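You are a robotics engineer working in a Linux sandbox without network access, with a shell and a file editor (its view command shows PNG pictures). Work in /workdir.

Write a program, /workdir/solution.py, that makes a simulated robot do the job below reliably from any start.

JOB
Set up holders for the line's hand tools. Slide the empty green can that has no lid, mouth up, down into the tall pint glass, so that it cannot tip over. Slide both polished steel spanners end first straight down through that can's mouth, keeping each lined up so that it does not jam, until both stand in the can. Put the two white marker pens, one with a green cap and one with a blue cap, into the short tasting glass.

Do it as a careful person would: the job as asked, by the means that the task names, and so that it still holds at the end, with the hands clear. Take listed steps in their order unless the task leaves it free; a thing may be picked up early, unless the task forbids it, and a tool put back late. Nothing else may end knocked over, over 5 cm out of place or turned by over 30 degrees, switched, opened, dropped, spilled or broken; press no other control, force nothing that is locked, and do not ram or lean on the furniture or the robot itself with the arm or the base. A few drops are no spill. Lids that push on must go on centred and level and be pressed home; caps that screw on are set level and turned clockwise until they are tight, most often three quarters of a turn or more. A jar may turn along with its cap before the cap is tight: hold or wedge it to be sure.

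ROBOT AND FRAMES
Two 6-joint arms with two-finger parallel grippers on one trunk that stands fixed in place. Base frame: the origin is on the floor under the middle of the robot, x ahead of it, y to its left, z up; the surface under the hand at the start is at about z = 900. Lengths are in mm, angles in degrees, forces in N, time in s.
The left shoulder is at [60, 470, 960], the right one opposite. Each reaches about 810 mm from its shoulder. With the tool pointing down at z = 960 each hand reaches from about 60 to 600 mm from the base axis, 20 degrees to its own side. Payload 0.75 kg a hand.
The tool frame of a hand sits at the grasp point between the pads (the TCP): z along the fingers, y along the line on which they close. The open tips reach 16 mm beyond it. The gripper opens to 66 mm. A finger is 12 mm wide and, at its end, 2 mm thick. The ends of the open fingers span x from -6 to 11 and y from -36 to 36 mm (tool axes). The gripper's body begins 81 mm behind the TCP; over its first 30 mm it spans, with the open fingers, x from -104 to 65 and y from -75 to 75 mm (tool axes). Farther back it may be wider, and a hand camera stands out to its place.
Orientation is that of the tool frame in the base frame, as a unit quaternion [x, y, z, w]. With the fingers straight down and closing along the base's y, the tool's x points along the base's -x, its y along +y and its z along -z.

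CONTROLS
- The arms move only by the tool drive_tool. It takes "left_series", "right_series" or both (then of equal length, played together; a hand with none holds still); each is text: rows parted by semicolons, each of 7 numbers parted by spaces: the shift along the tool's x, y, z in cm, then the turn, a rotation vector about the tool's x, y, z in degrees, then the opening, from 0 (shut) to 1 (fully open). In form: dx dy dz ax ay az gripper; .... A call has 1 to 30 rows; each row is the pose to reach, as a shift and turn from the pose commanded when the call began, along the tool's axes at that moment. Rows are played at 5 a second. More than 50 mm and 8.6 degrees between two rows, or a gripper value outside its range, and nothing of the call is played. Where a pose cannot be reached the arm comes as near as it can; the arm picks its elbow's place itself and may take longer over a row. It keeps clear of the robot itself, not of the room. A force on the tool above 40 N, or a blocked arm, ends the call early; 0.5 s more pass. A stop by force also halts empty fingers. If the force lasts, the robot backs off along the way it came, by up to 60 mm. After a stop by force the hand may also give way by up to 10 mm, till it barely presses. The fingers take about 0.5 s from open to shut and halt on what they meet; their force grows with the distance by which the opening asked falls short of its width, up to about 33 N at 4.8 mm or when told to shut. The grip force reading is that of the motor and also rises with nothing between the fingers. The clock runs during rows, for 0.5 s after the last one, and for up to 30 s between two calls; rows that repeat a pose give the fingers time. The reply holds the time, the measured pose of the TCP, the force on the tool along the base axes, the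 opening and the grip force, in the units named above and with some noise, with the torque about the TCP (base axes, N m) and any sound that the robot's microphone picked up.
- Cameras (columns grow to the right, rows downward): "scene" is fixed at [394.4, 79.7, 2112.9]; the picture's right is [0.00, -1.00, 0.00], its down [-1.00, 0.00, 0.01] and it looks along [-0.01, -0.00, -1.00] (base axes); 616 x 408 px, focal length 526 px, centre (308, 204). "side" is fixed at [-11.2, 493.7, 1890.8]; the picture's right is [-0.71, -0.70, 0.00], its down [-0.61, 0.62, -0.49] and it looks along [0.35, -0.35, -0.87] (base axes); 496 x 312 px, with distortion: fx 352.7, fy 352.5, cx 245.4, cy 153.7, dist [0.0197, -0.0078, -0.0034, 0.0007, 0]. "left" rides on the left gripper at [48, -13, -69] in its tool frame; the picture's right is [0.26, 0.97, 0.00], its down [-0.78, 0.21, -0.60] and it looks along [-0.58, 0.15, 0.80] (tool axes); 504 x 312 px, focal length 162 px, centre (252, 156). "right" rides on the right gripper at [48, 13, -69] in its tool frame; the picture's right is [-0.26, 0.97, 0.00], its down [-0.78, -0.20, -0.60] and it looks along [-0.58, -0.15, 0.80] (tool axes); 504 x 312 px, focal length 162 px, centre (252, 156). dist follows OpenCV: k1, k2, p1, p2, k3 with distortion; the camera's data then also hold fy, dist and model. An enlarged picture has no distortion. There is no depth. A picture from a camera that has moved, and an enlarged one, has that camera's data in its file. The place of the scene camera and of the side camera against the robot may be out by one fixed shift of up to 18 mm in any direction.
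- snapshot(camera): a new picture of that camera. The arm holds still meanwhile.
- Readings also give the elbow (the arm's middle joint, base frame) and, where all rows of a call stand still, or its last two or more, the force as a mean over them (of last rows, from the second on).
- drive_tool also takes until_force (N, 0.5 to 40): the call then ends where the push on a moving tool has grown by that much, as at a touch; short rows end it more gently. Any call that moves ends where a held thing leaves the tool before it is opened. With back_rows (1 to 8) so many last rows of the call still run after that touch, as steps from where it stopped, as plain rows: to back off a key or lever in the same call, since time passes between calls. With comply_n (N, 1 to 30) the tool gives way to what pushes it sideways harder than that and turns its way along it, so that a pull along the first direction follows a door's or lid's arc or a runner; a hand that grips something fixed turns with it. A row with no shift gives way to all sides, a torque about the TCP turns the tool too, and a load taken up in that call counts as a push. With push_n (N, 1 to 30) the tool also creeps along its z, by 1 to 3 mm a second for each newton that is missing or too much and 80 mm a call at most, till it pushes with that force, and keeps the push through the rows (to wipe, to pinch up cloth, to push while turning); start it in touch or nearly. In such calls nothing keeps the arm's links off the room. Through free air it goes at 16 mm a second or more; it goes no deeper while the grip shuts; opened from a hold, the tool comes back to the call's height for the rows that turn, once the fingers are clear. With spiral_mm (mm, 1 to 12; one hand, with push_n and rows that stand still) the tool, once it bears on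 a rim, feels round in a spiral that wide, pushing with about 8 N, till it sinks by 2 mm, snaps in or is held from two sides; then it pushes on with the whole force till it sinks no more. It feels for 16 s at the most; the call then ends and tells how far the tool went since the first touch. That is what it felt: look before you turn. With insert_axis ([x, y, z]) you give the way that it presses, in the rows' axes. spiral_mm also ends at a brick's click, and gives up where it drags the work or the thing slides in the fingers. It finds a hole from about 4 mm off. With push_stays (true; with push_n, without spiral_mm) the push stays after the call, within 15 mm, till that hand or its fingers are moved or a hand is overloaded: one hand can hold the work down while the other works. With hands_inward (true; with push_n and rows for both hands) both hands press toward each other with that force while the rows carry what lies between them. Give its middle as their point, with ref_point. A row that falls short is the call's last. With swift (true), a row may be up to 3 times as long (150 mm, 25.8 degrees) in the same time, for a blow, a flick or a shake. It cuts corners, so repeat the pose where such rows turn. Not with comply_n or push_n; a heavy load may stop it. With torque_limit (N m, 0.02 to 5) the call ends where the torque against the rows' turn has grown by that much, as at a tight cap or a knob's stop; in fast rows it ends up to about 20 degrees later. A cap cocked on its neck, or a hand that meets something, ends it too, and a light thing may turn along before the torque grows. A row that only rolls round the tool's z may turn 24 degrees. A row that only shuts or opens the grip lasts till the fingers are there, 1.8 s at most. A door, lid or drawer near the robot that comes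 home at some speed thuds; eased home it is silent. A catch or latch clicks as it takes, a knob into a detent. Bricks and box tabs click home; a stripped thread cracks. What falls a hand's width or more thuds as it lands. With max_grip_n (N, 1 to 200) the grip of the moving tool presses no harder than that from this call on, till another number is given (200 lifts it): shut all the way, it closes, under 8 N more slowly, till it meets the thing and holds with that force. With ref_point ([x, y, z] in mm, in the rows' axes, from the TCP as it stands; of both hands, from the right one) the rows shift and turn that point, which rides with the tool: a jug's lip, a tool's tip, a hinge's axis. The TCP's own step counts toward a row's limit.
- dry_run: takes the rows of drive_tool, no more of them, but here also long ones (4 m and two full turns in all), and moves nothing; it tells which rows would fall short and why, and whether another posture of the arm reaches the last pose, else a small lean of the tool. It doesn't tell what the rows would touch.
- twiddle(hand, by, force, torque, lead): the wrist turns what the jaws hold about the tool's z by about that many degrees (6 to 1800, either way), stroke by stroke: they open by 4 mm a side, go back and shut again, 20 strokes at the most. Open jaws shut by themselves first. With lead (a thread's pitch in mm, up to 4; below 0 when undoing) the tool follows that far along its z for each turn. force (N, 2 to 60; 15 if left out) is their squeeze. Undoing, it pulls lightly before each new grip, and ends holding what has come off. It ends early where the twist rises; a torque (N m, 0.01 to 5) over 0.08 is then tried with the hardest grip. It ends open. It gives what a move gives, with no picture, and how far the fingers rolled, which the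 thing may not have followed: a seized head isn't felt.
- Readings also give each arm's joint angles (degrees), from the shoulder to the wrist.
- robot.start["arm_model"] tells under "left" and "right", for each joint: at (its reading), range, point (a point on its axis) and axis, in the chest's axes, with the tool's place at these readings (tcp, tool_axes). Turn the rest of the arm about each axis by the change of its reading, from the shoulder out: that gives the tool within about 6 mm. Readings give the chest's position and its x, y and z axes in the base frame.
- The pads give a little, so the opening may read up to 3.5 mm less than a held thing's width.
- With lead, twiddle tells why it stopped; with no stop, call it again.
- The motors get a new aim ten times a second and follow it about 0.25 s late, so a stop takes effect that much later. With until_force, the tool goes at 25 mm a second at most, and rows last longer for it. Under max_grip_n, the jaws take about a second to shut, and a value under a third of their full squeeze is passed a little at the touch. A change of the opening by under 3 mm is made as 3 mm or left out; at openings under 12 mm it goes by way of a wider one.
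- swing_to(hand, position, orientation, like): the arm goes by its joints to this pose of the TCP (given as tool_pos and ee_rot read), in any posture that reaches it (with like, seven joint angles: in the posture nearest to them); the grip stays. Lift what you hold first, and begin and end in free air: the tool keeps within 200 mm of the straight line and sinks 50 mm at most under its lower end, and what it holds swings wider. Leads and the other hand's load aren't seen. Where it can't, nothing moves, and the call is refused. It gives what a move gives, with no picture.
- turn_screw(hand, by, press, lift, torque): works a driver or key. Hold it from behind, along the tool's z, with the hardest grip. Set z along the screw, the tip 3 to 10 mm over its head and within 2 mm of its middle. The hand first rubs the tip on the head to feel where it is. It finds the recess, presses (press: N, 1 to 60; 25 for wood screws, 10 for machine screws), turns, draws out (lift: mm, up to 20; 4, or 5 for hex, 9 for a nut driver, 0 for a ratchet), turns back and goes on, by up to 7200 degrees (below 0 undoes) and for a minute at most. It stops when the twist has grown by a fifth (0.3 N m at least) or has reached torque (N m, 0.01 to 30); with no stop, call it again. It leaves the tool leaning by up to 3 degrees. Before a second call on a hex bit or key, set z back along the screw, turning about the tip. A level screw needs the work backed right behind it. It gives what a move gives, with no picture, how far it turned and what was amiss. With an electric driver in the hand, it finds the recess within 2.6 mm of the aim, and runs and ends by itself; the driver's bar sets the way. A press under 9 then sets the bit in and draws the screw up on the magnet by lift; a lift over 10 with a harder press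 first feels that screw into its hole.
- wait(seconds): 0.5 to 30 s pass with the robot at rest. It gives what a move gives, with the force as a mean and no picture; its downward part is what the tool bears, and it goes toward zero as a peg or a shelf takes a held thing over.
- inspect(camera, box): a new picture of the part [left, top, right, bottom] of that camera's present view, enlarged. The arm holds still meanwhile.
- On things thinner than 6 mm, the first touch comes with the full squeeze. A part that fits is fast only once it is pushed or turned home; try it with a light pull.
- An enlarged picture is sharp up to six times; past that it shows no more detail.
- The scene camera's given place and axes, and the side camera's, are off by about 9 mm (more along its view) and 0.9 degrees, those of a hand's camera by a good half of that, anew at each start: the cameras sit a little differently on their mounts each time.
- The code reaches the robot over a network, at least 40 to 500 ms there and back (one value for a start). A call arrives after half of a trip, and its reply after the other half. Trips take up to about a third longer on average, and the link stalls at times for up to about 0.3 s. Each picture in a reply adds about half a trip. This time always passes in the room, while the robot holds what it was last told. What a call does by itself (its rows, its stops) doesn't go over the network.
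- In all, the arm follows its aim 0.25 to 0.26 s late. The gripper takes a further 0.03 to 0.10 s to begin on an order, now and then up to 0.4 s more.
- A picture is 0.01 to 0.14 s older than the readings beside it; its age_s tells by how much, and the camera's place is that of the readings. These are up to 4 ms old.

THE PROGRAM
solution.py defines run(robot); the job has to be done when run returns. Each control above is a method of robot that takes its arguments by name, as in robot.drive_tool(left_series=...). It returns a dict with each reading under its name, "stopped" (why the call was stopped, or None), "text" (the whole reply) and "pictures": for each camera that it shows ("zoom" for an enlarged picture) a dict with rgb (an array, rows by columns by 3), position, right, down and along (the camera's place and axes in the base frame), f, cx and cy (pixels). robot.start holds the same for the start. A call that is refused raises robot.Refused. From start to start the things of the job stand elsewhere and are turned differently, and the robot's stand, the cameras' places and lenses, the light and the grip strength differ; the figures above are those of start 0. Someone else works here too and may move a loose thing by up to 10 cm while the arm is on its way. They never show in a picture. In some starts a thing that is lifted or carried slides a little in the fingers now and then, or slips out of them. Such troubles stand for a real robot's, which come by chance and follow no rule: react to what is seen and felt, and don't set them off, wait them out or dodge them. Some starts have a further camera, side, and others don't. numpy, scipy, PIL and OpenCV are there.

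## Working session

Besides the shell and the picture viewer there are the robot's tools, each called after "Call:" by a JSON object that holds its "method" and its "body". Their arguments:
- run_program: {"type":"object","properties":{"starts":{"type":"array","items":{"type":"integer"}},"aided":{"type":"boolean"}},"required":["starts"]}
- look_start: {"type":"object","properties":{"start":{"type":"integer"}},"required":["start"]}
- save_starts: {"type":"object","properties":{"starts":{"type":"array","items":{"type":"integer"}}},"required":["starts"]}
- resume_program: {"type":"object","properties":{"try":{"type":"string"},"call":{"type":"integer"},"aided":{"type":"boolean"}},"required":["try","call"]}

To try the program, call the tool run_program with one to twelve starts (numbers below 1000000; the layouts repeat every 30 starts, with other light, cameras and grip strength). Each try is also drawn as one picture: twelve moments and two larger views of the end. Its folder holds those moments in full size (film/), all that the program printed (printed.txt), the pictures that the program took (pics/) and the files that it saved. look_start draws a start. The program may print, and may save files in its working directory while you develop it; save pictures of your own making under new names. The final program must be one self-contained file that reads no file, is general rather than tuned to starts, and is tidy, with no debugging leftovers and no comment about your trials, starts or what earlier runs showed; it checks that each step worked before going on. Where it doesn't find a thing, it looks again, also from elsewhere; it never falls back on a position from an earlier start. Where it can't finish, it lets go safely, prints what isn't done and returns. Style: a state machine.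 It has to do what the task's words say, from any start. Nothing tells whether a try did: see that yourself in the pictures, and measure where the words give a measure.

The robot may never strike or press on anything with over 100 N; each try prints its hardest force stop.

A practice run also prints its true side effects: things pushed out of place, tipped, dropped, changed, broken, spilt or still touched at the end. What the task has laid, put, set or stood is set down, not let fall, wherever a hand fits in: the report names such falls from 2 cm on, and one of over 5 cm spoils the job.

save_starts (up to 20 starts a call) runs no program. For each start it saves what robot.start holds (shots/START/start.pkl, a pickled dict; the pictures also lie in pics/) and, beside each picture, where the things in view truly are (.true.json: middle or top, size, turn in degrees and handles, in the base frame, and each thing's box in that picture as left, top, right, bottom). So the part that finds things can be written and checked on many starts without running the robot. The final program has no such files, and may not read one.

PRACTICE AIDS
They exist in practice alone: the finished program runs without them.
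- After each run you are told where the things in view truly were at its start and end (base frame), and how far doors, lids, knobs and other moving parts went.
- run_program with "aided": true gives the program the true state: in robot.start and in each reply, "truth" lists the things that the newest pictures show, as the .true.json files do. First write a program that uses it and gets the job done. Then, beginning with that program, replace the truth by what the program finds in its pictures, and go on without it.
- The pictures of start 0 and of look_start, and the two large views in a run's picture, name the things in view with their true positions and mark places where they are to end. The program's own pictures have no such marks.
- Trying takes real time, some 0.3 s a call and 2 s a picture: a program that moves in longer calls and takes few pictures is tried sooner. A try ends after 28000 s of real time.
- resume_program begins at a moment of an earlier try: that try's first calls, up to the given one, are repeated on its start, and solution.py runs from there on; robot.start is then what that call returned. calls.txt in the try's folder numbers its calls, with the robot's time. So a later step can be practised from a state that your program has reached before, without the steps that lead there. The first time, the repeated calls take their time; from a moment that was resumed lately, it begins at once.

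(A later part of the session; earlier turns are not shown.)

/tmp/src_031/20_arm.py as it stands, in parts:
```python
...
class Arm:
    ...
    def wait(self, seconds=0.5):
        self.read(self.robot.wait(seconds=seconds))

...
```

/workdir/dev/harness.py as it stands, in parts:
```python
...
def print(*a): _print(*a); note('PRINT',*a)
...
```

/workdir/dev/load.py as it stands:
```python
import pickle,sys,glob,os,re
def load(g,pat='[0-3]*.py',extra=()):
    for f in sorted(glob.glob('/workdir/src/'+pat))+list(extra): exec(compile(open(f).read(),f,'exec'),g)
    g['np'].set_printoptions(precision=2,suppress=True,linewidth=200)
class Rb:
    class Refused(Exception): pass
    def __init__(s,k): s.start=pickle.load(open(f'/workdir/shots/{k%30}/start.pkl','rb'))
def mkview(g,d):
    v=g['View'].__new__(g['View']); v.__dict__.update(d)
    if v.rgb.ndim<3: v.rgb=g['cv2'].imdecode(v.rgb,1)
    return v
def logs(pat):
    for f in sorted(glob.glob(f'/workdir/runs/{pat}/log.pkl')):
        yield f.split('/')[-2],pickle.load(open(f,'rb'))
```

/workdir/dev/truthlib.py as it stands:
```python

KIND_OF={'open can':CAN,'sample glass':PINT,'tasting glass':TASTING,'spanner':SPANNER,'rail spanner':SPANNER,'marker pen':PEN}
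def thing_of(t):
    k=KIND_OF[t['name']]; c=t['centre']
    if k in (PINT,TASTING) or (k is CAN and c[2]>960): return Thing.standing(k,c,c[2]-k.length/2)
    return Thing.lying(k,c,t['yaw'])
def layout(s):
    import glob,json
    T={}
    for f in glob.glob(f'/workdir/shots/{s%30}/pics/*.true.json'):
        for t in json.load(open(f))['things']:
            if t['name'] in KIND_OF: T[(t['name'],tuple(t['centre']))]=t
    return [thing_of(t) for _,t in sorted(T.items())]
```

```bash
cd /workdir && cat src/30_cameras.py | sed -n 1,200p; cat dev/lg.sh; cat dev/shots.py
```

```text
# ------------------------------------------------- cameras and calibration

WORK_LOW, WORK_HIGH = np.array([200.0, -490.0]), np.array([820.0, 520.0])
SCENE_SPREAD = np.array([12, 12, 15, 0.7, 0.7, 0.7])
CALIBRATION_POSTURES = np.array([[35, 10, 65, -5, 100, 10], [30, 25, 45, 25, 95, 30], [30, 15, 65, 35, 75, 145],
                                 [30, 0, 85, 35, 70, 135], [45, -8, 88, 0, 80, -75], [60, 15, 65, -10, 60, -145],
                                 [60, 20, 60, -50, 105, -130], [50, 30, 40, -40, 110, -140]], float)
SEARCH_POSTURES = np.array([[30, 5, 52, 0, 105, 0], [5, -5, 55, 0, 95, 160], [40, 10, 45, 0, 85, 160]], float)
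GRAIN_GRID = level_grid(WORK_LOW, WORK_HIGH, 1.5, TABLE)


def grain_map(view):
    """The speckle of the bench seen from above, evened out in contrast, and where it is usable."""
    detail = view.f / abs(view.eye[2] - TABLE) * 1.5
    rgb = cv2.GaussianBlur(view.rgb, (0, 0), max(0.3, 0.35 * detail))
    rgb = view.sample(rgb, GRAIN_GRID).astype(np.float32)
    grey = rgb @ np.float32([0.5, 0.35, 0.15])
    usable = ((grey > 80) & (rgb[..., 2] > rgb[..., 0] - 12)).astype(np.uint8)
    usable = cv2.erode(usable, np.ones((5, 5), np.uint8)).astype(np.float32)

    def mean(image, sigma):
        return cv2.GaussianBlur(image * usable, (0, 0), sigma) / (cv2.GaussianBlur(usable, (0, 0), sigma) + 1e-3)

    grain = (mean(grey, 1.0) - mean(grey, 4.0)) * usable
    return np.clip(grain / np.sqrt(mean(grain ** 2, 7.0) + 1.0), -2.5, 2.5), usable


def peak_offset(before, at, after):
    curve = before - 2 * at + after
    return 0.5 * (before - after) / curve if curve < 0 else 0.0


def match_grain(reference, view, reach, half=20):
    """Patches of bench in a view: their pixels, and where they lie in the reference map.

    The speckle turns from light to dark near glare, so either sign of the correlation counts."""
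    grain, usable = grain_map(view)
    padded = cv2.copyMakeBorder(reference, reach, reach, reach, reach, cv2.BORDER_CONSTANT, value=0)
    side = 2 * half + 1
    energy = cv2.boxFilter(padded ** 2, -1, (side, side), normalize=False) + 0.1 * side ** 2
    seen, known = [], []
    for i, j in itertools.product(range(half, grain.shape[0] - half, half), range(half, grain.shape[1] - half, half)):
        window = np.s_[i - half:i + half + 1, j - half:j + half + 1]
        patch = grain[window]
        if usable[window].mean() < 0.75 or patch.std() < 0.35:
            continue
        fit = cv2.matchTemplate(padded[i - half:i + half + 1 + 2 * reach, j - half:j + half + 1 + 2 * reach],
                                patch, cv2.TM_CCORR)
        fit = np.abs(fit) / np.sqrt((patch ** 2).sum() * energy[i:i + 2 * reach + 1, j:j + 2 * reach + 1])
        u, v = np.unravel_index(fit.argmax(), fit.shape)
        if fit[u, v] > 0.35 and min(u, v) > 0 and max(u, v) < 2 * reach:
            shift = [u - reach + peak_offset(*fit[u - 1:u + 2, v]), v - reach + peak_offset(*fit[u, v - 1:v + 2]), 0]
            seen.append(GRAIN_GRID[i, j])
            known.append(GRAIN_GRID[i, j] + 1.5 * np.array(shift))
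    return view.project(np.reshape(seen, (-1, 3))), np.reshape(known, (-1, 3))


def register(reference, view, reaches):
    """Lays a hand's picture on the reference map; gives the pixels and bench points that agree."""
    weight = np.diag([0.05] * 3 + [0.12] * 3)
    chance = np.random.default_rng(0)
    error = np.zeros(6)
    for reach in reaches:
        pixels, points = match_grain(reference, view.moved(view.frame @ nudge(error)), reach)
        if len(points) < 12:
            return pixels[:0], points[:0]

        def misfit(x):
            return (view.moved(view.frame @ nudge(x)).on_level(pixels, TABLE) - points)[:, :2]

        if reach > 10:
            now = misfit(error)
            slope = np.stack([(misfit(error + d) - now) / 0.01 for d in np.eye(6) * 0.01], -1)
            picks = [chance.choice(len(points), 3, replace=False) for _ in range(300)]
            steps = [np.linalg.lstsq(np.vstack([*slope[k], weight]), -np.append(now[k], weight @ error), rcond=None)[0]
                     for k in picks]
            error = error + max(steps, key=lambda s: np.maximum(0, 36 - ((now + slope @ s) ** 2).sum(1)).sum())
        error = least_squares(lambda x: np.append(misfit(x), weight @ x), error, loss="cauchy", f_scale=1.5).x
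    agree = np.linalg.norm(misfit(error), axis=1) < 3
    if agree.sum() < max(12, 0.6 * len(agree)):
        agree[:] = False
    return pixels[agree], points[agree]


class Cameras:
    """Takes pictures, and gives them the true poses of their cameras once it is calibrated."""

    def __init__(self, robot, arms):
        self.robot, self.arms = robot, arms
        self.lens = View.of(robot.start["pictures"]["scene"])
        self.errors = np.zeros(6)

    def scene_frame(self, errors=None):
        return self.lens.frame @ nudge(self.errors if errors is None else errors)

    def enlarge(self, camera, box):
        """A picture of a part of a camera's view. Enlarged pictures are free of distortion."""
        return View.of(self.robot.inspect(camera=camera, box=[round(float(x)) for x in box])["pictures"]["zoom"])

    def screened(self, view, owner, interest=None):
        """Adds the parts of the arms as screens, except those that lie well beyond the point of interest."""
        parts = [part for arm in self.arms for part in arm_screens(arm)[:2 if arm is owner else None]]
        view.screens = [part for part in parts if interest is None or view.depth(part).min() < view.depth(interest) + 25]
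        return view

    @staticmethod
    def box_around(lens, points, most):
        pixels = lens.project(points)
        low, high = np.clip(pixels.min(0), 0, lens.size), np.clip(pixels.max(0), 0, lens.size)
        half = lens.size / 2 * np.clip(((high - low) / lens.size).max(), 1 / most, 1)
        middle = np.clip((low + high) / 2, half, lens.size - half)
        return np.append(middle - half, middle + half)

    def close_up(self, points, arm=None):
        """A picture of some points, as large as they allow: from overhead, or by the camera of an arm."""
        if arm:
            view = self.enlarge(arm.name, self.box_around(arm.lens.moved(arm.eye_frame), points, 5))
            view = view.moved(arm.camera_frame(arm.q, view.frame))
        else:
            lens = self.lens.moved(self.scene_frame())
            view = self.enlarge("scene", self.box_around(lens, points, 5)).moved(lens.frame)
        return self.screened(view, arm, points.mean(0))

    def mosaic(self, camera, lens, times=3):
        """All that a camera sees of the work area, blended from enlarged tiles that overlap a little."""
        size = tuple(int(x) for x in lens.size * times)
        total = np.zeros((*size[::-1], 4), np.float32)
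        wanted = np.clip(lens.project(level_grid(WORK_LOW, WORK_HIGH, 20.0, TABLE + 60).reshape(-1, 3)), 0, lens.size)
        tile = lens.size / 2.8
        low = np.minimum(wanted.min(0), lens.size - tile)
        high = np.maximum(wanted.max(0), low + tile)
        for corner in itertools.product(*map(np.linspace, low, high - tile, np.ceil((high - low - 12) / (tile - 12)).astype(int))):
            if np.all((wanted > corner) & (wanted < corner + tile), axis=1).any():
                part = self.enlarge(camera, [*corner, *(corner + tile)])
                ramps = [np.minimum(np.arange(n) + 0.1, np.arange(n)[::-1] + 0.1).clip(0, 40) for n in part.rgb.shape[:2]]
                weighted = np.float32(np.dstack([part.rgb, np.ones(part.rgb.shape[:2])]) * np.outer(*ramps)[..., None])
                scale = lens.f * times / part.f
                shift = lens.centre * times - 0.5 - (part.centre - 0.5) * scale
                total += cv2.warpAffine(weighted, np.column_stack([np.eye(2) * scale, shift]), size, flags=cv2.INTER_CUBIC)
        canvas = np.uint8(np.clip(total[..., :3] / np.maximum(total[..., 3:], 1e-3), 0, 255))
        return View(canvas, lens.frame, lens.f * times, lens.centre * times)

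    def overview(self, arm=None):
        """The work area as the overhead camera sees it, or as the camera of an arm does."""
        if arm:
            return self.screened(self.mosaic(arm.name, arm.lens.moved(arm.eye_frame)), arm)
        return self.screened(self.mosaic("scene", self.lens.moved(self.scene_frame())), None)

    def glimpse(self, arm):
        """A whole picture of a hand's camera, with what it takes to place it once the arm is calibrated."""
        view = self.enlarge(arm.name, [0, 0, *arm.lens.size])
        return arm, arm.q, view

    def calibrate(self, overview, glimpses):
        """Fits the errors of joints and camera mounts, so that the hands see the bench as the overview does.

        Gives the glimpses that agree with the fit."""
        reference = grain_map(overview)[0]
        spread = np.concatenate([SCENE_SPREAD] + [ERROR_SPREAD] * len(self.arms))
        x = np.concatenate([self.errors] + [arm.errors for arm in self.arms])

        def frame(x, glimpse):
            arm, q, raw = glimpse
            return arm.camera_frame(q, raw.frame, x[6:].reshape(len(self.arms), -1)[self.arms.index(arm)])

        def misfits(x):
            scene = overview.moved(self.scene_frame(x[:6]))
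            return [glimpse[2].moved(frame(x, glimpse)).project(scene.on_level(overhead, TABLE)) - pixels
                    for glimpse, pixels, overhead in matches]

        for reaches in ((36, 7, 3), (14, 4)):
            matches = []
            for glimpse in glimpses:
                guess = overview.frame @ inverse(self.scene_frame(x[:6])) @ frame(x, glimpse)
                pixels, points = register(reference, glimpse[2].moved(guess), reaches)
                if len(points):
                    matches.append((glimpse, pixels, overview.project(points)))
            if not matches:
                return []
            x = least_squares(lambda x: np.append(np.concatenate(misfits(x)), x / spread), x,
                              x_scale=spread, loss="soft_l1", f_scale=0.7, max_nfev=15).x
        self.errors = x[:6]
        for arm, errors in zip(self.arms, x[6:].reshape(len(self.arms), -1)):
            arm.errors = errors
        return [match[0] for match, misfit in zip(matches, misfits(x)) if np.median(np.linalg.norm(misfit, axis=1)) < 1.2]


#!/bin/bash
# lg.sh RUN from to : compact log
awk -v a=${2:-0} -v b=${3:-99999} '$1>=a && $1<=b' /workdir/runs/$1/log.txt | grep -v nested | sed -e 's/  */ /g; s/true-est/te/; s/sight_held/held/; s/; the commanded pose is now the measured one//' | cut -d' ' -f2,4- | cut -c1-150
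import sys; sys.path.insert(0,'/workdir/dev')
from load import *
load(globals(),pat='[0-6]*.py',extra=['/workdir/dev/truthlib.py','/workdir/dev/draw.py'])
# shots.py RUNGLOB ids(comma) cols scale [raw]
(n,d),=logs(sys.argv[1]); ims=[]; ids=[int(x) for x in sys.argv[2].split(',')]
for i in ids:
    s=d['shots'][i]; v=mkview(globals(),s['view']); im=v.rgb
    if len(sys.argv)<6: im=tint(Look(v),draw(v,[Thing(KINDS[k],f) for k,f in s['drawn']]))
    f=616/im.shape[1] if im.shape[1]>700 and len(ids)>2 else 1
    ims.append(cv2.resize(im,None,fx=f,fy=f,interpolation=cv2.INTER_AREA))
show(ims,int(sys.argv[3]),[f"{i} {d['shots'][i]['label']}" for i in ids],float(sys.argv[4]))
```

```bash
cd /workdir && dev/lg.sh 031_start32 200 256 | cut -c1-220
```

```text
201 INSERT lags [-1, -2, -1, -3, -1, 0, 0, -1, -2, -1, -2, -1, -2, -1, -2, -1, 0] op 18.0 miss [ 1.7 0.1 -0.3]
204 RELEASE 
208 sight [36, 37] can m[0.38, 0.4] d[ 0.3 -0.2 -1.3] a0 te [-4.2 0.6 1.4] tilt 1
208 glints_in 376
208 VERIFY 
216 search 38 [('tas', 0.7), ('pen', 0.7), ('pen', 0.66), ('spa', 0.53), ('pin', 0.35), ('can', 0.42)] missing []
216 SURVEY 
216 PEER 
216 CHOOSE spanner left top 1 pitch 58 cost 1.9 down 32
220 sight [39] spa m[0.44] d[-0. 1.2 0. ] a0 te [-2.5 -2.3 -0.5] tilt 1
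224 sight [40] spa m[0.53] d[-0.5 0.1 0. ] a0 te [-2. -2.4 -0.5] tilt 1
228 APPROACH miss [-0.2 -0.3 -0.1] op 50.0 F [0.4, 1.0, -5.8]
230 GRASP miss [-1.7 0.6 -4.5] op 28.8 F [4.7, -1.2, -3.1]
235 sight [41, 42] can m[0.42, 0.41] d[-0. 0.4 0.6] a0 te [-4.1 0.2 0.8] tilt 1
238 CARRY yaw -28 lane [-10.9 -1.5 0. ] drop 4 cost 0.6 wrist 66 look 69
242 held [43, 44, 45, 46] spa m[0.64, 0.41, 0.66, 0.38] d[ 40. -25.5 15.2] a37 te [-4.9 -0.1 0.3] tilt 128
242 sight [44, 45] can m[0.41, 0.38] d[0. 0. 0.] a0 te [-4.1 0.4 0.8] tilt 1
242 PRINT spanner: it takes another way in
242 ALIGN yaw -28 lane [-10.9 -1.5 0. ] drop 4 cost 0.6 wrist 66 look 69
242 PRINT carry: held like this, the spanner cannot be got into the can
242 CARRY 
244 RECOVER 
246 PRINT set_down: no clear route for the left arm
246 SET_DOWN 
248 RECOVER 
248 PRINT set_down: no clear route for the left arm
248 SET_DOWN 
250 RECOVER 
250 PRINT set_down: no clear route for the left arm
250 SET_DOWN 
252 RECOVER 
252 PRINT set_down: no clear route for the left arm
252 SET_DOWN 
254 RECOVER 
254 PRINT set_down: no clear route for the left arm
254 SET_DOWN 
254 PRINT finish: no clear route for the left arm
256 PRINT not done: 1 spanner(s) not in the can; 2 pen(s) not in the tasting glass
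256 FINISH 
```

```bash
cd /workdir && python3 dev/shots.py 031_start32 43,44,45,46 2 1.0; sed -n 1,60p runs/031_start32/printed.txt | tail -20; ls runs/031_start32; grep -n "" runs/031_start32/calls.txt | sed -n 228,258p | cut -c1-200
```

```text
spanner: it takes another way in
carry: held like this, the spanner cannot be got into the can
set_down: no clear route for the left arm
set_down: no clear route for the left arm
set_down: no clear route for the left arm
set_down: no clear route for the left arm
set_down: no clear route for the left arm
finish: no clear route for the left arm
not done: 1 spanner(s) not in the can; 2 pen(s) not in the tasting glass
clock 447 real 503
calls.txt
film
film.png
log.pkl
log.txt
pics
printed.txt
solution.py
228:228 388.7 s drive_tool
229:229 390.9 s drive_tool
230:230 393.8 s drive_tool
231:231 399.3 s drive_tool
232:232 400.1 s drive_tool
233:233 401.8 s wait
234:234 402.0 s inspect
235:235 402.2 s inspect
236:236 409.6 s drive_tool
237:237 415.4 s drive_tool
238:238 416.3 s drive_tool
239:239 416.5 s inspect
240:240 416.7 s inspect
241:241 417.0 s inspect
242:242 418.2 s wait
243:243 420.0 s wait
244:244 421.2 s wait
245:245 426.6 s drive_tool
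246:246 427.5 s drive_tool
247:247 429.1 s wait
248:248 430.3 s wait
249:249 431.9 s wait
250:250 433.1 s wait
251:251 434.7 s wait
252:252 435.9 s wait
253:253 437.5 s wait
254:254 438.6 s wait
255:255 446.0 s drive_tool
256:256 446.9 s drive_tool
```

View /workdir/view/a.png

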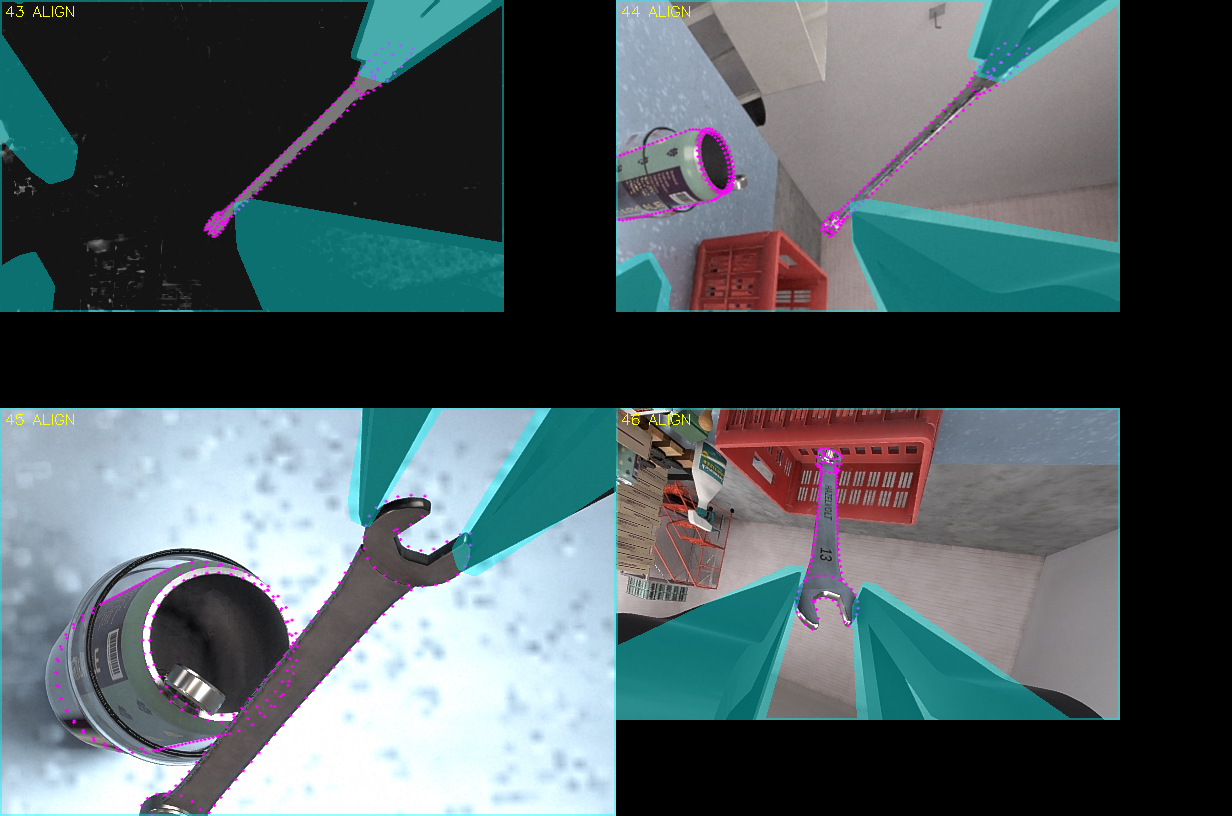

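```bash
cd /workdir && cat dev/harness.py; cat dev/load.py; cat dev/mkresume.py
```

```text
# ---- development harness
import pickle,time,traceback
np.set_printoptions(precision=1,suppress=True,linewidth=200)
SHOTS=[]; LOG=[]; MORE=dict(log=LOG); NOW=dict(state='')
class Spy:
    def __init__(s,robot):
        s.r=robot; s.start=robot.start; s.Refused=robot.Refused; s.truth=robot.start.get('truth'); s.last=robot.start; s.n=0
    def __getattr__(s,name):
        def call(**k):
            r=getattr(s.r,name)(**k); s.n+=1
            if r.get('truth'): s.truth=r['truth']
            if 'clock' in r: s.last=r
            if r.get('stopped'): note('STOP',name,r['stopped'])
            for line in r.get('text','').split('\n'):
                if 'sound' in line or 'heard' in line: note('SOUND',line[:120])
            return r
        return call
def note(*a): LOG.append(f"{NOW['robot'].n:4d} {NOW['robot'].last['clock']:6.1f} "+' '.join(str(x) for x in a))
def start_key(robot): return tuple(round(float(x),1) for x in robot.start['pictures']['scene']['position'])
def shot_of(view):
    for i,s in enumerate(SHOTS):
        if s['id'] is view.rgb: return i
    d={k:v for k,v in view.__dict__.items()}; d['rgb']=cv2.imencode('.png',view.rgb)[1]
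    SHOTS.append(dict(label=NOW['state'],view=d,id=view.rgb,truth=NOW['robot'].truth,n=NOW['robot'].n,drawn=[])); return len(SHOTS)-1
def true_near(thing):
    ts=[t for t in NOW['robot'].truth or [] if KIND_OF.get(t['name']) is thing.kind]
    t=min(ts,key=lambda t:np.linalg.norm(t['centre']-thing.centre),default=None)
    return '' if t is None else f"true-est {t['centre']-thing.centre} tilt {t.get('tilt')}"
CALLS=[]; MORE['calls']=CALLS
def watch(name,vi):
    f=globals()[name]
    def g(*a,**k):
        r=f(*a,**k); views=a[vi] if isinstance(a[vi],list) else [a[vi]]; ids=[shot_of(v) for v in views]
        res=[t for t in (r if isinstance(r,list) else [r]) if t is not None]
        pack=lambda t:(t.kind.name,t.frame)
        hiding=a[2] if len(a)>2 and name=="sight" else ()
        for i in ids: SHOTS[i]['drawn']+= [pack(t) for t in res]
        CALLS.append(dict(name=name,ids=ids,thing=pack(a[0]) if isinstance(a[0],Thing) else None,res=[pack(t) for t in res],hiding=[pack(t) for t in hiding],arg=a[1] if name=='sight_held' else a[3] if name=='sight' and len(a)>3 else None,state=NOW['state']))
        if NOW['state']!='SURVEY' or not res:
          note('  ',name,ids,*[f"{t.kind.name[:3]} m{[round(float(Look(v,hiding).match(t)[0]),2) for v in views]}"+(f" d{t.centre-a[0].centre} a{angle_between(t.axis,a[0].axis):.0f}" if name[:5]=='sight' else f" top{t.top-a[0].end()}" if name[-3:]=='_in' else '')+' '+true_near(t) for t in res] or ['NONE '+(a[0].kind.name if isinstance(a[0],Thing) else '')])
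        return r
    globals()[name]=g
watch('sight',1); watch('sight_held',2); watch('pens_in',1)
_es=end_shade
def end_shade(look,can,sign):
    r=_es(look,can,sign)
    if NOW['state']=='PEER': i=shot_of(look.view); SHOTS[i]['drawn']=[('can',can.frame)]; note('   end_shade',i,sign,r)
    return r
_gl=glints_in
def glints_in(can,view):
    r=_gl(can,view); note('   glints_in',len(r)); return r
_pp=Job.plan_put
def _p(self,like=None):
    r=_pp(self,like)
    if like and r: note('   off',[((self.hold.thing.moved(w).foot-self.held.foot)@turn(UP,r.yaw)).round() for w in r.way[:2]],f'cost {r.cost:.1f} drop {r.drop}')
    return r
Job.plan_put=_p
_search=Bench.search
_confirm=Bench.confirm
def _c(self,thing,*a,**k):
    r=_confirm(self,thing,*a,**k)
    if r and r in self.inside(CAN): note('   nested',true_near(r),'lean',round(angle_between(r.axis,UP),1))
    return r
Bench.confirm=_c
def _s(self,view,kinds):
    _search(self,view,kinds); i=shot_of(view); SHOTS[i]['drawn']=[(t.kind.name,t.frame) for t in self.things]; L=Look(view)
    note('   search',i,[(t.kind.name[:3],round(float(likeness(L,t)),2)) for t in self.free],'missing',[k.name for k in self.missing()])
Bench.search=_s
_glide=Arm.glide
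def _g(self,*a,**k):
    _glide(self,*a,**k)
    if NOW['state']=='INSERT': NOW.setdefault('lags',[]).append(round(float(self.miss(NOW['job'].hold.foot)[2])))
Arm.glide=_g
_print=print
def print(*a): _print(*a); note('PRINT',*a)
def run(robot):
    robot=NOW['robot']=Spy(robot); resumed=not robot.start['pictures']
    if resumed:
        for p in RESUME['pictures'].values(): p['rgb']=np.zeros(p['rgb'],np.uint8)
        robot.start=RESUME
    job=NOW['job']=Job(robot); state=State.CALIBRATE; MORE['truth0']=robot.truth; t0=time.time()
    e=KNOWN_CAL.get(start_key(robot))
    if e:
        job.cameras.errors=np.array(e[0]); job.calibrated=True; state=State.SURVEY
        for a,x in zip(job.arms,e[1:]): a.errors=np.array(x)
    if resumed:
        for a in job.arms: a.take_stock()
    try:
        while state is not State.DONE:
            NOW['state']=state.name; old=state
            state=HOOK(job,state) if 'HOOK' in globals() else job.step(state)
            if old is State.CALIBRATE: MORE.update(err=[job.cameras.errors]+[a.errors for a in job.arms],key=start_key(robot))
            a=job.worker; x=''
            if old is State.CHOOSE and job.pick: x=f"{job.thing.kind.name} {a.name} top {job.pick.hold.top} pitch {180-angle_between(job.pick.hold.up,UP):.0f} cost {job.pick.cost:.1f} down {angle_between(job.pick.way[2][:3,2],-UP):.0f}"+('' if job.detour is None else f' detour {job.thing.moved(job.detour).centre}')
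            if old in (State.APPROACH,State.GRASP): x=f"miss {a.miss(TIP)} op {a.opening} F {robot.last[a.name+'_ft_force']}"
            if old in (State.CARRY,State.ALIGN) and job.put: x=f"yaw {job.put.yaw:.0f} lane {job.put.lane@turn(UP,job.put.yaw)} drop {job.put.drop} cost {job.put.cost:.1f} wrist {a.q[4]:.0f} look {wrap(job.lookouts[-1]-job.put.yaw) if job.lookouts else 0:.0f}"
            if old is State.INSERT: x=f"lags {NOW.pop('lags',[])} op {a.opening} miss {a.miss()}"
            note(old.name,x)
    except Exception:
        _print(traceback.format_exc()[-900:]); note(traceback.format_exc())
    finally:
        MORE['truth1']=robot.truth; _print(f"clock {robot.last['clock']:.0f} real {time.time()-t0:.0f}")
        for s in SHOTS: s.pop('id')
        pickle.dump(dict(shots=SHOTS,**MORE),open('log.pkl','wb')); open('log.txt','w').write('\n'.join(LOG)+'\n')
import pickle,sys,glob,os,re
def load(g,pat='[0-3]*.py',extra=()):
    for f in sorted(glob.glob('/workdir/src/'+pat))+list(extra): exec(compile(open(f).read(),f,'exec'),g)
    g['np'].set_printoptions(precision=2,suppress=True,linewidth=200)
class Rb:
    class Refused(Exception): pass
    def __init__(s,k): s.start=pickle.load(open(f'/workdir/shots/{k%30}/start.pkl','rb'))
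def mkview(g,d):
    v=g['View'].__new__(g['View']); v.__dict__.update(d)
    if v.rgb.ndim<3: v.rgb=g['cv2'].imdecode(v.rgb,1)
    return v
def logs(pat):
    for f in sorted(glob.glob(f'/workdir/runs/{pat}/log.pkl')):
        yield f.split('/')[-2],pickle.load(open(f,'rb'))
"""mkresume.py START -> /tmp/resume.py : what a resumed run lacks of robot.start"""
import pickle,sys,numpy as np
s=pickle.load(open(f'/workdir/shots/{sys.argv[1]}/start.pkl','rb'))
def plain(x):
    if isinstance(x,dict): return {k:(v.shape if k=='rgb' else plain(v)) for k,v in x.items() if k not in('truth','text')}
    return x.tolist() if hasattr(x,'tolist') else [plain(v) for v in x] if isinstance(x,(list,tuple)) else x
open('/tmp/resume.py','w').write('RESUME='+repr(plain(s))+'\n')
```

```bash
cd /workdir && dev/lg.sh 031_start38 225 480 | cut -c1-220 | grep -v "sight \["
```

```text
227 search 38 [('tas', 0.76), ('pen', 0.65), ('pen', 0.64), ('spa', 0.53), ('pin', 0.4), ('can', 0.38)] missing []
227 SURVEY 
227 PEER 
227 CHOOSE spanner left top -1 pitch 74 cost 4.0 down 16
241 APPROACH miss [-1.4 -1.2 -1.3] op 40.0 F [-6.6, 7.9, -6.6]
243 GRASP miss [-1.2 -1.3 -0.4] op 18.2 F [17.8, -22.3, 3.8]
251 CARRY yaw -25 lane [-11. -0.9 0. ] drop 2 cost 5.2 wrist 30 look 86
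255 held [43, 44, 45, 46] spa m[0.73, 0.56, 0.55, 0.51] d[13.6 -6. 6.7] a13 te [-2.8 6.1 -1.1] tilt 113
255 PRINT spanner: it takes another way in
255 ALIGN yaw -25 lane [-11. -0.9 0. ] drop 2 cost 5.2 wrist 30 look 86
255 PRINT carry: held like this, the spanner cannot be got into the can
255 CARRY 
257 RECOVER 
266 SET_DOWN 
277 search 47 [('tas', 0.76), ('pen', 0.65), ('pen', 0.64), ('pin', 0.4), ('spa', 0.53), ('can', 0.38)] missing []
277 SURVEY 
277 PEER 
277 CHOOSE spanner left top -1 pitch 74 cost 4.9 down 16
289 APPROACH miss [-1.1 -0.6 -1.7] op 40.0 F [-5.8, 8.1, -5.7]
291 GRASP miss [ 0.7 0.5 -1.4] op 18.2 F [11.1, -14.4, 0.9]
299 CARRY yaw -25 lane [-11. -0.9 0. ] drop 0 cost 4.9 wrist 30 look 71
303 held [52, 53, 54, 55] spa m[0.71, 0.52, 0.52, 0.57] d[21.6 -9.4 9.1] a19 te [-3.2 6.4 0.6] tilt 119
303 PRINT spanner: it takes another way in
303 ALIGN yaw -25 lane [-11. -0.9 0. ] drop 0 cost 4.9 wrist 31 look 71
303 PRINT carry: held like this, the spanner cannot be got into the can
303 CARRY 
305 RECOVER 
314 SET_DOWN 
325 search 56 [('tas', 0.76), ('pen', 0.65), ('pen', 0.64), ('pin', 0.4), ('spa', 0.54), ('can', 0.37)] missing []
325 SURVEY 
325 PEER 
325 CHOOSE spanner left top -1 pitch 74 cost 5.8 down 16
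339 APPROACH miss [-1.8 -0.7 -3.1] op 40.0 F [-6.2, 8.3, -6.3]
341 GRASP miss [-0.4 2.1 -2.1] op 18.2 F [3.1, -4.1, -4.6]
349 CARRY yaw -25 lane [-11. -0.9 0. ] drop 2 cost 5.0 wrist 30 look 71
353 held [61, 62, 63, 64] spa m[0.69, 0.51, 0.57, 0.45] d[ 34.6 -15.5 21.4] a34 te [-3.2 6.3 0.6] tilt 134
353 PRINT spanner: it takes another way in
353 ALIGN yaw -25 lane [-11. -0.9 0. ] drop 2 cost 5.0 wrist 30 look 71
353 PRINT carry: held like this, the spanner cannot be got into the can
353 CARRY 
355 RECOVER 
364 SET_DOWN 
375 search 65 [('tas', 0.76), ('pen', 0.65), ('pen', 0.64), ('pin', 0.4), ('spa', 0.53), ('can', 0.37)] missing []
375 SURVEY 
375 PEER 
375 CHOOSE spanner left top -1 pitch 74 cost 6.7 down 16
389 APPROACH miss [-2.6 0.7 -7.5] op 40.0 F [-8.8, 11.9, -7.3]
390 PRINT grasp: the fingers shut to 0 mm, which is no good grip on the spanner
390 GRASP miss [ -3.2 1. -10.2] op 0.0 F [-8.2, 10.6, -4.8]
395 RECOVER 
406 search 68 [('tas', 0.76), ('pen', 0.65), ('pen', 0.64), ('pin', 0.4), ('spa', 0.53), ('can', 0.37)] missing []
406 SURVEY 
406 PEER 
406 CHOOSE spanner left top -1 pitch 74 cost 7.7 down 16
418 APPROACH miss [-1.8 -0.2 -4.6] op 40.0 F [-2.7, 4.0, -4.5]
420 GRASP miss [-0.2 0.9 -5.3] op 18.2 F [14.9, -18.5, 4.0]
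428 CARRY yaw -25 lane [-11. -0.9 0. ] drop 2 cost 5.0 wrist 31 look 86
432 held [73, 74, 75, 76] spa m[0.68, 0.6, 0.52, 0.58] d[13.5 -5.5 5.9] a11 te [-2.7 5.7 -0.7] tilt 111
432 off [array([-26., -0., -25.]), array([-27., 1., -62.])] cost 13.6 drop 2
432 PRINT spanner: it takes another way in
432 ALIGN yaw -25 lane [-11. -0.9 0. ] drop 2 cost 5.0 wrist 31 look 86
439 CARRY yaw -25 lane [-11. -0.9 0. ] drop 2 cost 13.6 wrist 38 look 71
443 held [79, 80, 81, 82] spa m[0.49, 0.49, 0.47, 0.63] d[15.2 -5.6 1.6] a11 te [-3.7 6. 2.8] tilt 105
443 off [array([ 1., 1., -10.]), array([ 0., 2., -47.])] cost 13.6 drop 0
450 held [83, 84, 85, 86] spa m[0.52, 0.5, 0.36, 0.65] d[13.6 -5.1 3.3] a10 te [-2.5 5.6 0.9] tilt 104
450 off [array([ 2., -1., -1.]), array([ 1., 0., -38.])] cost 13.6 drop 2
457 held [87, 88, 89, 90] spa m[0.6, 0.48, 0.39, 0.65] d[13.9 -4.9 2.3] a10 te [-2.5 5.1 0.3] tilt 101
457 off [array([ 1., -2., 37.]), array([ 1., -1., 0.])] cost 13.4 drop 2
457 ALIGN yaw -25 lane [-11. -0.9 0. ] drop 2 cost 13.4 wrist 37 look 71
474 INSERT lags [-2, -1, -3, -6, -5, -4, -5, -3, -9, -5, -4, -4, -5, -3, -2, -1, -3] op 18.2 miss [ 1.1 0. -2.9]
477 RELEASE 
```

```bash
cd /workdir && cat > solution.py <<'E'
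def run(robot):
    for i in range(14):
        r=robot.snapshot(camera='scene')
        print(r.get('clock'),[(t['name'],t.get('tilt'),[round(x,1) for x in t['centre']] if 'centre' in t else t) for t in r['truth'] if 'spanner' in t['name']],r.get('left_opening'),r.get('left_gripper_force'))
        robot.wait(seconds=1.0)
E
grep -h "sight_held\|CHOOSE spanner\|GRASP" runs/0{26,31}_*/log.txt | grep -A2 "CHOOSE spanner" | grep -v "^--" | sed -e 's/  */ /g' | cut -d' ' -f4- | cut -c1-110 | paste - - - | awk '{print $3,$5,$7,$9,$11,"|",$0}' | sed -e 's/CHOOSE.*GRASP//; s/sight_held.* d\[/d[/; s/true-est.*//' | head -70
```

```text
left -1 82 0.1 spanner |  miss [-2.4 -0.2 -1.7] op 17.9 F [8.9, -0.7, -2.8]
29, 31] m[0.76, 0.09, d[ | d[ 0.6 -1.4 1.2] a1 
44, 46] m[0.74, 0.44, d[ | d[ 2.1 -0.8 1.9] a0 
21, 23] m[0.77, 0.54, d[-1.2 | d[-1.2 -2.7 0.1] a1 
40, 42] m[0.76, 0.59, d[-1.2 | d[-1.2 -0.7 -1.5] a1 
25, 27] m[0.73, 0.2, d[12.6 | d[12.6 -1.7 -0.6] a10 
44, 46] m[0.78, 0.11, d[ | d[ 2.4 2.9 -0.2] a2 
25, 27] m[0.69, 0.45, d[ | d[ 6. -2.5 1.1] a6 
44, 46] m[0.7, 0.5, d[-3.1 | d[-3.1 0.4 -2.7] a3 
25, 27] m[0.66, 0.17, d[ | d[ 1.3 0.3 -1.7] a1 
44, 46] m[0.63, 0.06, d[ | d[ 2.1 -2.5 -0.7] a2 
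21, 23] m[0.73, 0.29, d[ | d[ 3.5 -0.3 -0. ] a1 
40, 42] m[0.73, 0.4, d[ | d[ 0. -2.7 1. ] a1 
21, 23] m[0.73, 0.43, d[2.8 | d[2.8 1. 1.4] a1 
40, 42] m[0.68, 0.38, d[ | d[ 3.2 -0.4 1.3] a1 
25, 27] m[0.6, 0.45, d[-1.2 | d[-1.2 -0.5 -0.5] a1 
[-1.4 -3.4] 18.2 [-2.7, -7.7] | GRASP miss [-1.4 0.2 -3.4] op 18.2 F [-2.7, 3.8, -7.7]	d[-0.3 1.5 -0. ] a1 
[-1.1 -1. op F 1.0, | GRASP miss [-1.1 0.1 -1. ] op 18.1 F [-0.6, 1.0, -8.6]	d[ 1.4 0.4 -0.1] a2 
[-1. 1. op F -16.7, | GRASP miss [-1. 0.7 1. ] op 18.0 F [14.5, -16.7, 2.6]	d[ 0.7 -1. -0.8] a1 
[-1.7 0.2] 18.0 [-3.4, -8.6] | GRASP miss [-1.7 1.3 0.2] op 18.0 F [-3.4, -10.1, -8.6]	d[ 0.7 6. -1.9] a5 
[-1.2 -8.7] 18.0 [-18.2, -9.6] | GRASP miss [-1.2 -0.2 -8.7] op 18.0 F [-18.2, 12.6, -9.6]	d[-1.9 1.5 -6.3] a1 
left -1 98 0.1 spanner | CHOOSE spanner left top -1 pitch 98 cost 0.1	CHOOSE spanner left top -1 pitch 98 cost 0.1	CHOOSE spanner left top -1 pitch 98 cost 0.1
[-1.3 -4.3] 0.0 [-7.8, -6.1] | GRASP miss [-1.3 -0.3 -4.3] op 0.0 F [-7.8, 0.6, -6.1]	CHOOSE spanner left top -1 pitch 98 cost 1.1	CHOOSE spanner left top -1 pitch 98 cost 1.1
[-1. 26.1] 0.0 [-9.2, -3.7] | GRASP miss [-1. -0. 26.1] op 0.0 F [-9.2, -2.8, -3.7]	GRASP miss [ 1.1 0.6 28.6] op 0.0 F [-2.6, -4.5, -2.4]	CHOOSE spanner left top -1 pitch 82 cost 0.1
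[-2.4 -4.7] 18.1 [-2.0, -7.1] | GRASP miss [-2.4 -0.6 -4.7] op 18.1 F [-2.0, 1.0, -7.1]	d[-5.7 8.8 -3. ] a7 
[-2.3 -3.8] 18.1 [-0.3, -4.8] | GRASP miss [-2.3 -2.1 -3.8] op 18.1 F [-0.3, -0.1, -4.8]	d[ 4.7 -5. -1.8] a5 
[-1.6 -4. op F 2.6, | GRASP miss [-1.6 -1.6 -4. ] op 18.1 F [-5.8, 2.6, -8.6]	d[ 1. -0.7 0.9] a2 
left -1 90 0.0 0 |  miss [-2.1 0.6 -2. ] op 18.1 F [6.9, -10.2, -0.6]	d[ 0.1 -0. -2.1] a1 
left -1 82 0.1 8 |  miss [-2.1 -0. -1.8] op 18.0 F [1.3, 1.1, -4.3]	d[10.1 -8.4 -3.8] a8 
left 1 58 1.9 32 |  miss [-1.7 0.6 -4.5] op 28.8 F [4.7, -1.2, -3.1]	d[ 40. -25.5 15.2] a37 
left -1 90 0.0 0 |  miss [-1.9 0.6 -5.2] op 18.1 F [3.8, -1.0, -3.5]	d[ 7.2 -9.1 -0.7] a8 
left -1 98 0.1 8 |  miss [-2.7 0.6 24.4] op 0.0 F [3.3, -4.0, 2.6]	CHOOSE spanner left top -1 pitch 98 cost 0.1 down 8
[ -0.8 op F 2.6, | GRASP miss [ 0.4 -0.8 0.2] op 18.1 F [-2.2, 2.6, -7.8]	d[ 7.3 -1.3 0.5] a6 
[-2.4 -5.1] 18.2 [13.6, 4.8] | GRASP miss [-2.4 0.8 -5.1] op 18.2 F [13.6, -11.2, 4.8]	d[ 8.4 1. -3.8] a5 
[-1.2 -0.4] 18.2 [17.8, 3.8] | GRASP miss [-1.2 -1.3 -0.4] op 18.2 F [17.8, -22.3, 3.8]	d[13.6 -6. 6.7] a13 
[ 0.5 op F -14.4, | GRASP miss [ 0.7 0.5 -1.4] op 18.2 F [11.1, -14.4, 0.9]	d[21.6 -9.4 9.1] a19 
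[-0.4 -2.1] 18.2 [3.1, -4.6] | GRASP miss [-0.4 2.1 -2.1] op 18.2 F [3.1, -4.1, -4.6]	d[ 34.6 -15.5 21.4] a34 
[ 1. op F 10.6, | GRASP miss [ -3.2 1. -10.2] op 0.0 F [-8.2, 10.6, -4.8]	 miss [-0.2 0.9 -5.3] op 18.2 F [14.9, -18.5, 4.0]
74, 76] m[0.68, 0.52, d[13.5 | d[13.5 -5.5 5.9] a11 
25, 27] m[0.62, 0.1, d[ | d[ 0.3 -1.6 2.2] a0 
left 1 66 6.8 24 | CHOOSE spanner left top 1 pitch 66 cost 6.8 down 24	CHOOSE spanner left top 1 pitch 66 cost 7.4 down 24	CHOOSE spanner left top 1 pitch 66 cost 6.8 down 24
left 1 66 6.7 24 |  miss [-0.6 0.7 -1.8] op 19.0 F [-2.0, -2.5, -6.0]
79, 81] m[0.66, 0.56, d[-1.2 | d[-1.2 -0.2 0.3] a0 
37, 39] m[0.64, 0.13, d[-0.4 | d[-0.4 -2.1 -1.2] a1 
60, 62] m[0.59, 0.3, d[-0.2 | d[-0.2 -1.7 1.3] a1 
25, 27] m[0.73, 0.32, d[ | d[ 2.2 1.9 -0.7] a1 
44, 46] m[0.77, 0.43, d[ | d[ 1.9 2.6 -2.2] a1 
25, 27] m[0.57, 0.26, d[-0.2 | d[-0.2 -1.4 1.3] a1 
44, 46] m[0.63, 0.27, d[ | d[ 0.3 -1.1 2.2] a0 
29, 31] m[0.78, 0.18, d[-7.6 | d[-7.6 6.3 -2.9] a4 
48, 50] m[0.75, 0.01, d[-1.5 | d[-1.5 -2.2 2.1] a1 
25, 27] m[0.73, 0.19, d[ | d[ 0.4 -2.2 2. ] a1 
44, 46] m[0.48, 0.19, d[ | d[ 0.7 -1.3 2.1] a1 
25, 27] m[0.59, 0.22, d[ | d[ 0.1 -1.4 0.1] a1 
40, 42] m[0.73, 0.31, d[ | d[ 1.3 -0. 1.1] a1 
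25, 27] m[0.73, 0.25, d[ | d[ 1. -1. 0.7] a1 
44, 46] m[0.69, 0.17, d[ | d[ 2.6 -2.2 0.7] a1 
```

Call:
{"method": "resume_program", "body": {"try": "031_start32", "call": 230, "aided": true}}

```text
start 32: the program ran to its end; ended at 421 s after 28 calls; force stops 0; side effects: spanner is still touched; picture: runs/032_start32/film.png
truly, at the start (base frame, mm): open can middle [452.0, 96.0, 977.0], turned 178.0 degrees; sample glass middle [519.0, 225.0, 975.0], turned 3.0 degrees; spanner middle [496.0, 324.0, 904.0], turned 164.0 degrees; rail spanner middle [300.0, 269.0, 904.0], turned -63.0 degrees; marker pen middle [443.0, -80.0, 909.0], turned -171.0 degrees; tasting glass middle [621.0, 7.0, 946.0], turned -117.0 degrees; marker pen middle [319.0, 27.0, 909.0], turned 157.0 degrees; can tab middle [535.0, -569.0, 1054.0], turned to -0.0 degrees (shut 0.0, open 85.0); pilsner can middle [524.0, -570.0, 978.0], turned -85.0 degrees; can tab middle [608.0, -602.0, 1099.0], turned to -0.0 degrees (shut 0.0, open 85.0); red stop button middle [600.0, -467.0, 967.0], slid to -0.0 (shut 0.0, open 5.0); dark ale can middle [524.0, -690.0, 978.0], turned -50.0 degrees; green start button middle [600.0, -393.0, 967.0], slid to -0.0 (shut 0.0, open 5.0); dark ale can middle [612.0, -611.0, 1023.0], turned 28.0 degrees; dark ale can middle [612.0, -678.0, 1023.0], turned -3.0 degrees; emergency stop middle [665.0, -474.0, 985.0], slid to 0.0 (shut 0.0, open 7.0)
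truly, at the end (base frame, mm): open can middle [520.0, 224.0, 1024.0], turned 161.0 degrees; sample glass middle [519.0, 225.0, 975.0], turned 3.0 degrees; spanner middle [490.0, 328.0, 941.0], turned 166.0 degrees; rail spanner middle [527.0, 215.0, 1037.0], turned 155.0 degrees; marker pen middle [443.0, -80.0, 909.0], turned -171.0 degrees; tasting glass middle [621.0, 7.0, 946.0], turned -117.0 degrees; marker pen middle [319.0, 27.0, 909.0], turned 157.0 degrees; can tab middle [535.0, -569.0, 1054.0], turned to -0.0 degrees (shut 0.0, open 85.0); pilsner can middle [524.0, -570.0, 978.0], turned -85.0 degrees; can tab middle [608.0, -602.0, 1099.0], turned to -0.0 degrees (shut 0.0, open 85.0); red stop button middle [600.0, -467.0, 967.0], slid to -0.0 (shut 0.0, open 5.0); dark ale can middle [524.0, -690.0, 978.0], turned -50.0 degrees; green start button middle [600.0, -393.0, 967.0], slid to -0.0 (shut 0.0, open 5.0); dark ale can middle [612.0, -611.0, 1023.0], turned 28.0 degrees; dark ale can middle [612.0, -678.0, 1023.0], turned -3.0 degrees; emergency stop middle [665.0, -474.0, 985.0], slid to 0.0 (shut 0.0, open 7.0)
truly, parts that move: can tab turns from 0 (shut) to 85 (open) degrees: -0 at the start, -0 to -0 on the way, -0 at the end; can tab turns from 0 (shut) to 85 (open) degrees: -0 at the start, -0 to -0 on the way, -0 at the end; red stop button slides from 0 (shut) to 5 (open) mm: -0 at the start, -0 to -0 on the way, -0 at the end; green start button slides from 0 (shut) to 5 (open) mm: -0 at the start, -0 to -0 on the way, -0 at the end; emergency stop slides from 0 (shut) to 7 (open) mm: 0 at the start, 0 to 0 on the way, 0 at the end; speed dial turns from -60 (shut) to 60 (open) degrees: 0 at the start, 0 to 0 on the way, 0 at the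 end; can tab turns from 0 (shut) to 85 (open) degrees: -0 at the start, -0 to -0 on the way, -0 at the end
None [('spanner', 24, [490.0, 328.0, 940.0]), ('rail spanner', 81, [527.0, 215.0, 1037.0])] None None
None [('spanner', 24, [490.0, 328.0, 940.0]), ('rail spanner', 81, [527.0, 215.0, 1037.0])] None None
None [('spanner', 25, [490.0, 328.0, 940.0]), ('rail spanner', 81, [527.0, 215.0, 1037.0])] None None
None [('spanner', 25, [490.0, 328.0, 940.0]), ('rail spanner', 81, [527.0, 215.0, 1037.0])] None None
None [('spanner', 25, [490.0, 328.0, 941.0]), ('rail spanner', 81, [527.0, 215.0, 1037.0])] None None
None [('spanner', 25, [490.0, 328.0, 941.0]), ('rail spanner', 81, [527.0, 215.0, 1037.0])] None None
None [('spanner', 25, [490.0, 328.0, 941.0]), ('rail spanner', 81, [527.0, 215.0, 1037.0])] None None
None [('spanner', 25, [490.0, 328.0, 941.0]), ('rail spanner', 81, [527.0, 215.0, 1037.0])] None None
None [('spanner', 25, [490.0, 328.0, 941.0]), ('rail spanner', 81, [527.0, 215.0, 1037.0])] None None
None [('spanner', 25, [490.0, 328.0, 941.0]), ('rail spanner', 81, [527.0, 215.0, 1037.0])] None None
None [('spanner', 25, [490.0, 328.0, 941.0]), ('rail spanner', 81, [527.0, 215.0, 1037.0])] None None
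None [('spanner', 25, [490.0, 328.0, 941.0]), ('rail spanner', 81, [527.0, 215.0, 1037.0])] None None
None [('spanner', 25, [490.0, 328.0, 941.0]), ('rail spanner', 81, [527.0, 215.0, 1037.0])] None None
None [('spanner', 25, [490.0, 328.0, 941.0]), ('rail spanner', 81, [527.0, 215.0, 1037.0])] None None
```

```bash
cd /workdir && cat > solution.py <<'E'
def run(robot):
    def show(tag,m):
        r=robot.snapshot(camera='scene')
        print(tag,[(t['name'],t.get('tilt'),t['centre']) for t in r['truth'] if t['name']=='spanner'],m.get('left_opening'),m.get('left_gripper_force'),m.get('left_tool_pos'),m['stopped'])
    show('start',robot.wait(seconds=0.5))
    for f in (20,14,10,7,5,4,3,200,3,2,1.5,1,200):
        show(f,robot.drive_tool(left_series=';'.join(['0 0 0 0 0 0 0']*3),max_grip_n=f))
E
```

```text
(no output)
```

Call:
{"method": "resume_program", "body": {"try": "031_start32", "call": 242, "aided": true}}

```text
start 32: the program ran to its end; ended at 440 s after 28 calls; force stops 0; side effects: spanner is still touched; picture: runs/033_start32/film.png
truly, at the start (base frame, mm): open can middle [452.0, 96.0, 977.0], turned 178.0 degrees; sample glass middle [519.0, 225.0, 975.0], turned 3.0 degrees; spanner middle [496.0, 324.0, 904.0], turned 164.0 degrees; rail spanner middle [300.0, 269.0, 904.0], turned -63.0 degrees; marker pen middle [443.0, -80.0, 909.0], turned -171.0 degrees; tasting glass middle [621.0, 7.0, 946.0], turned -117.0 degrees; marker pen middle [319.0, 27.0, 909.0], turned 157.0 degrees; can tab middle [535.0, -569.0, 1054.0], turned to -0.0 degrees (shut 0.0, open 85.0); pilsner can middle [524.0, -570.0, 978.0], turned -85.0 degrees; can tab middle [608.0, -602.0, 1099.0], turned to -0.0 degrees (shut 0.0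, open 85.0); red stop button middle [600.0, -467.0, 967.0], slid to -0.0 (shut 0.0, open 5.0); dark ale can middle [524.0, -690.0, 978.0], turned -50.0 degrees; green start button middle [600.0, -393.0, 967.0], slid to -0.0 (shut 0.0, open 5.0); dark ale can middle [612.0, -611.0, 1023.0], turned 28.0 degrees; dark ale can middle [612.0, -678.0, 1023.0], turned -3.0 degrees; emergency stop middle [665.0, -474.0, 985.0], slid to 0.0 (shut 0.0, open 7.0)
truly, at the end (base frame, mm): open can middle [520.0, 224.0, 1024.0], turned 161.0 degrees; sample glass middle [519.0, 225.0, 975.0], turned 3.0 degrees; spanner middle [513.0, 223.0, 1238.0], turned 106.0 degrees; rail spanner middle [527.0, 215.0, 1037.0], turned 155.0 degrees; marker pen middle [443.0, -80.0, 909.0], turned -171.0 degrees; tasting glass middle [621.0, 7.0, 946.0], turned -117.0 degrees; marker pen middle [319.0, 27.0, 909.0], turned 157.0 degrees
truly, parts that move: can tab turns from 0 (shut) to 85 (open) degrees: -0 at the start, -0 to -0 on the way, -0 at the end; can tab turns from 0 (shut) to 85 (open) degrees: -0 at the start, -0 to -0 on the way, -0 at the end; red stop button slides from 0 (shut) to 5 (open) mm: -0 at the start, -0 to -0 on the way, -0 at the end; green start button slides from 0 (shut) to 5 (open) mm: -0 at the start, -0 to -0 on the way, -0 at the end; emergency stop slides from 0 (shut) to 7 (open) mm: 0 at the start, 0 to 0 on the way, 0 at the end; can tab turns from 0 (shut) to 85 (open) degrees: -0 at the start, -0 to -0 on the way, -0 at the end; speed dial turns from -60 (shut) to 60 (open) degrees: 0 at the start, 0 to 0 on the way, 0 at the end
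start [('spanner', 120, [542.0, 209.0, 1248.0])] 28.8 22.1 [501.6, 234.7, 1313.6] None
20 [('spanner', 120, [542.0, 209.0, 1248.0])] 28.8 21.8 [501.6, 234.8, 1313.5] None
14 [('spanner', 115, [537.0, 212.0, 1245.0])] 29.0 13.8 [501.7, 235.1, 1313.5] None
10 [('spanner', 112, [534.0, 213.0, 1243.0])] 29.0 10.6 [501.6, 234.8, 1313.4] None
7 [('spanner', 105, [526.0, 217.0, 1240.0])] 29.2 7.3 [501.7, 235.1, 1313.5] None
5 [('spanner', 98, [519.0, 220.0, 1238.0])] 29.4 4.9 [501.6, 234.9, 1313.4] None
4 [('spanner', 98, [519.0, 220.0, 1238.0])] 29.4 4.6 [501.7, 235.0, 1313.3] None
3 [('spanner', 94, [514.0, 223.0, 1237.0])] 29.6 3.0 [501.8, 235.2, 1313.3] None
200 [('spanner', 94, [514.0, 223.0, 1237.0])] 28.8 20.4 [501.7, 235.0, 1313.3] None
3 [('spanner', 94, [514.0, 223.0, 1237.0])] 29.6 3.8 [501.5, 234.8, 1313.4] None
2 [('spanner', 94, [514.0, 223.0, 1237.0])] 29.6 3.8 [501.5, 234.9, 1313.2] None
1.5 [('spanner', 94, [513.0, 224.0, 1237.0])] 29.6 2.2 [501.2, 235.4, 1313.3] None
1 [('spanner', 94, [513.0, 224.0, 1238.0])] 29.6 2.5 [501.1, 235.4, 1313.7] None
200 [('spanner', 94, [513.0, 223.0, 1238.0])] 28.8 20.6 [500.9, 235.0, 1313.6] None
```

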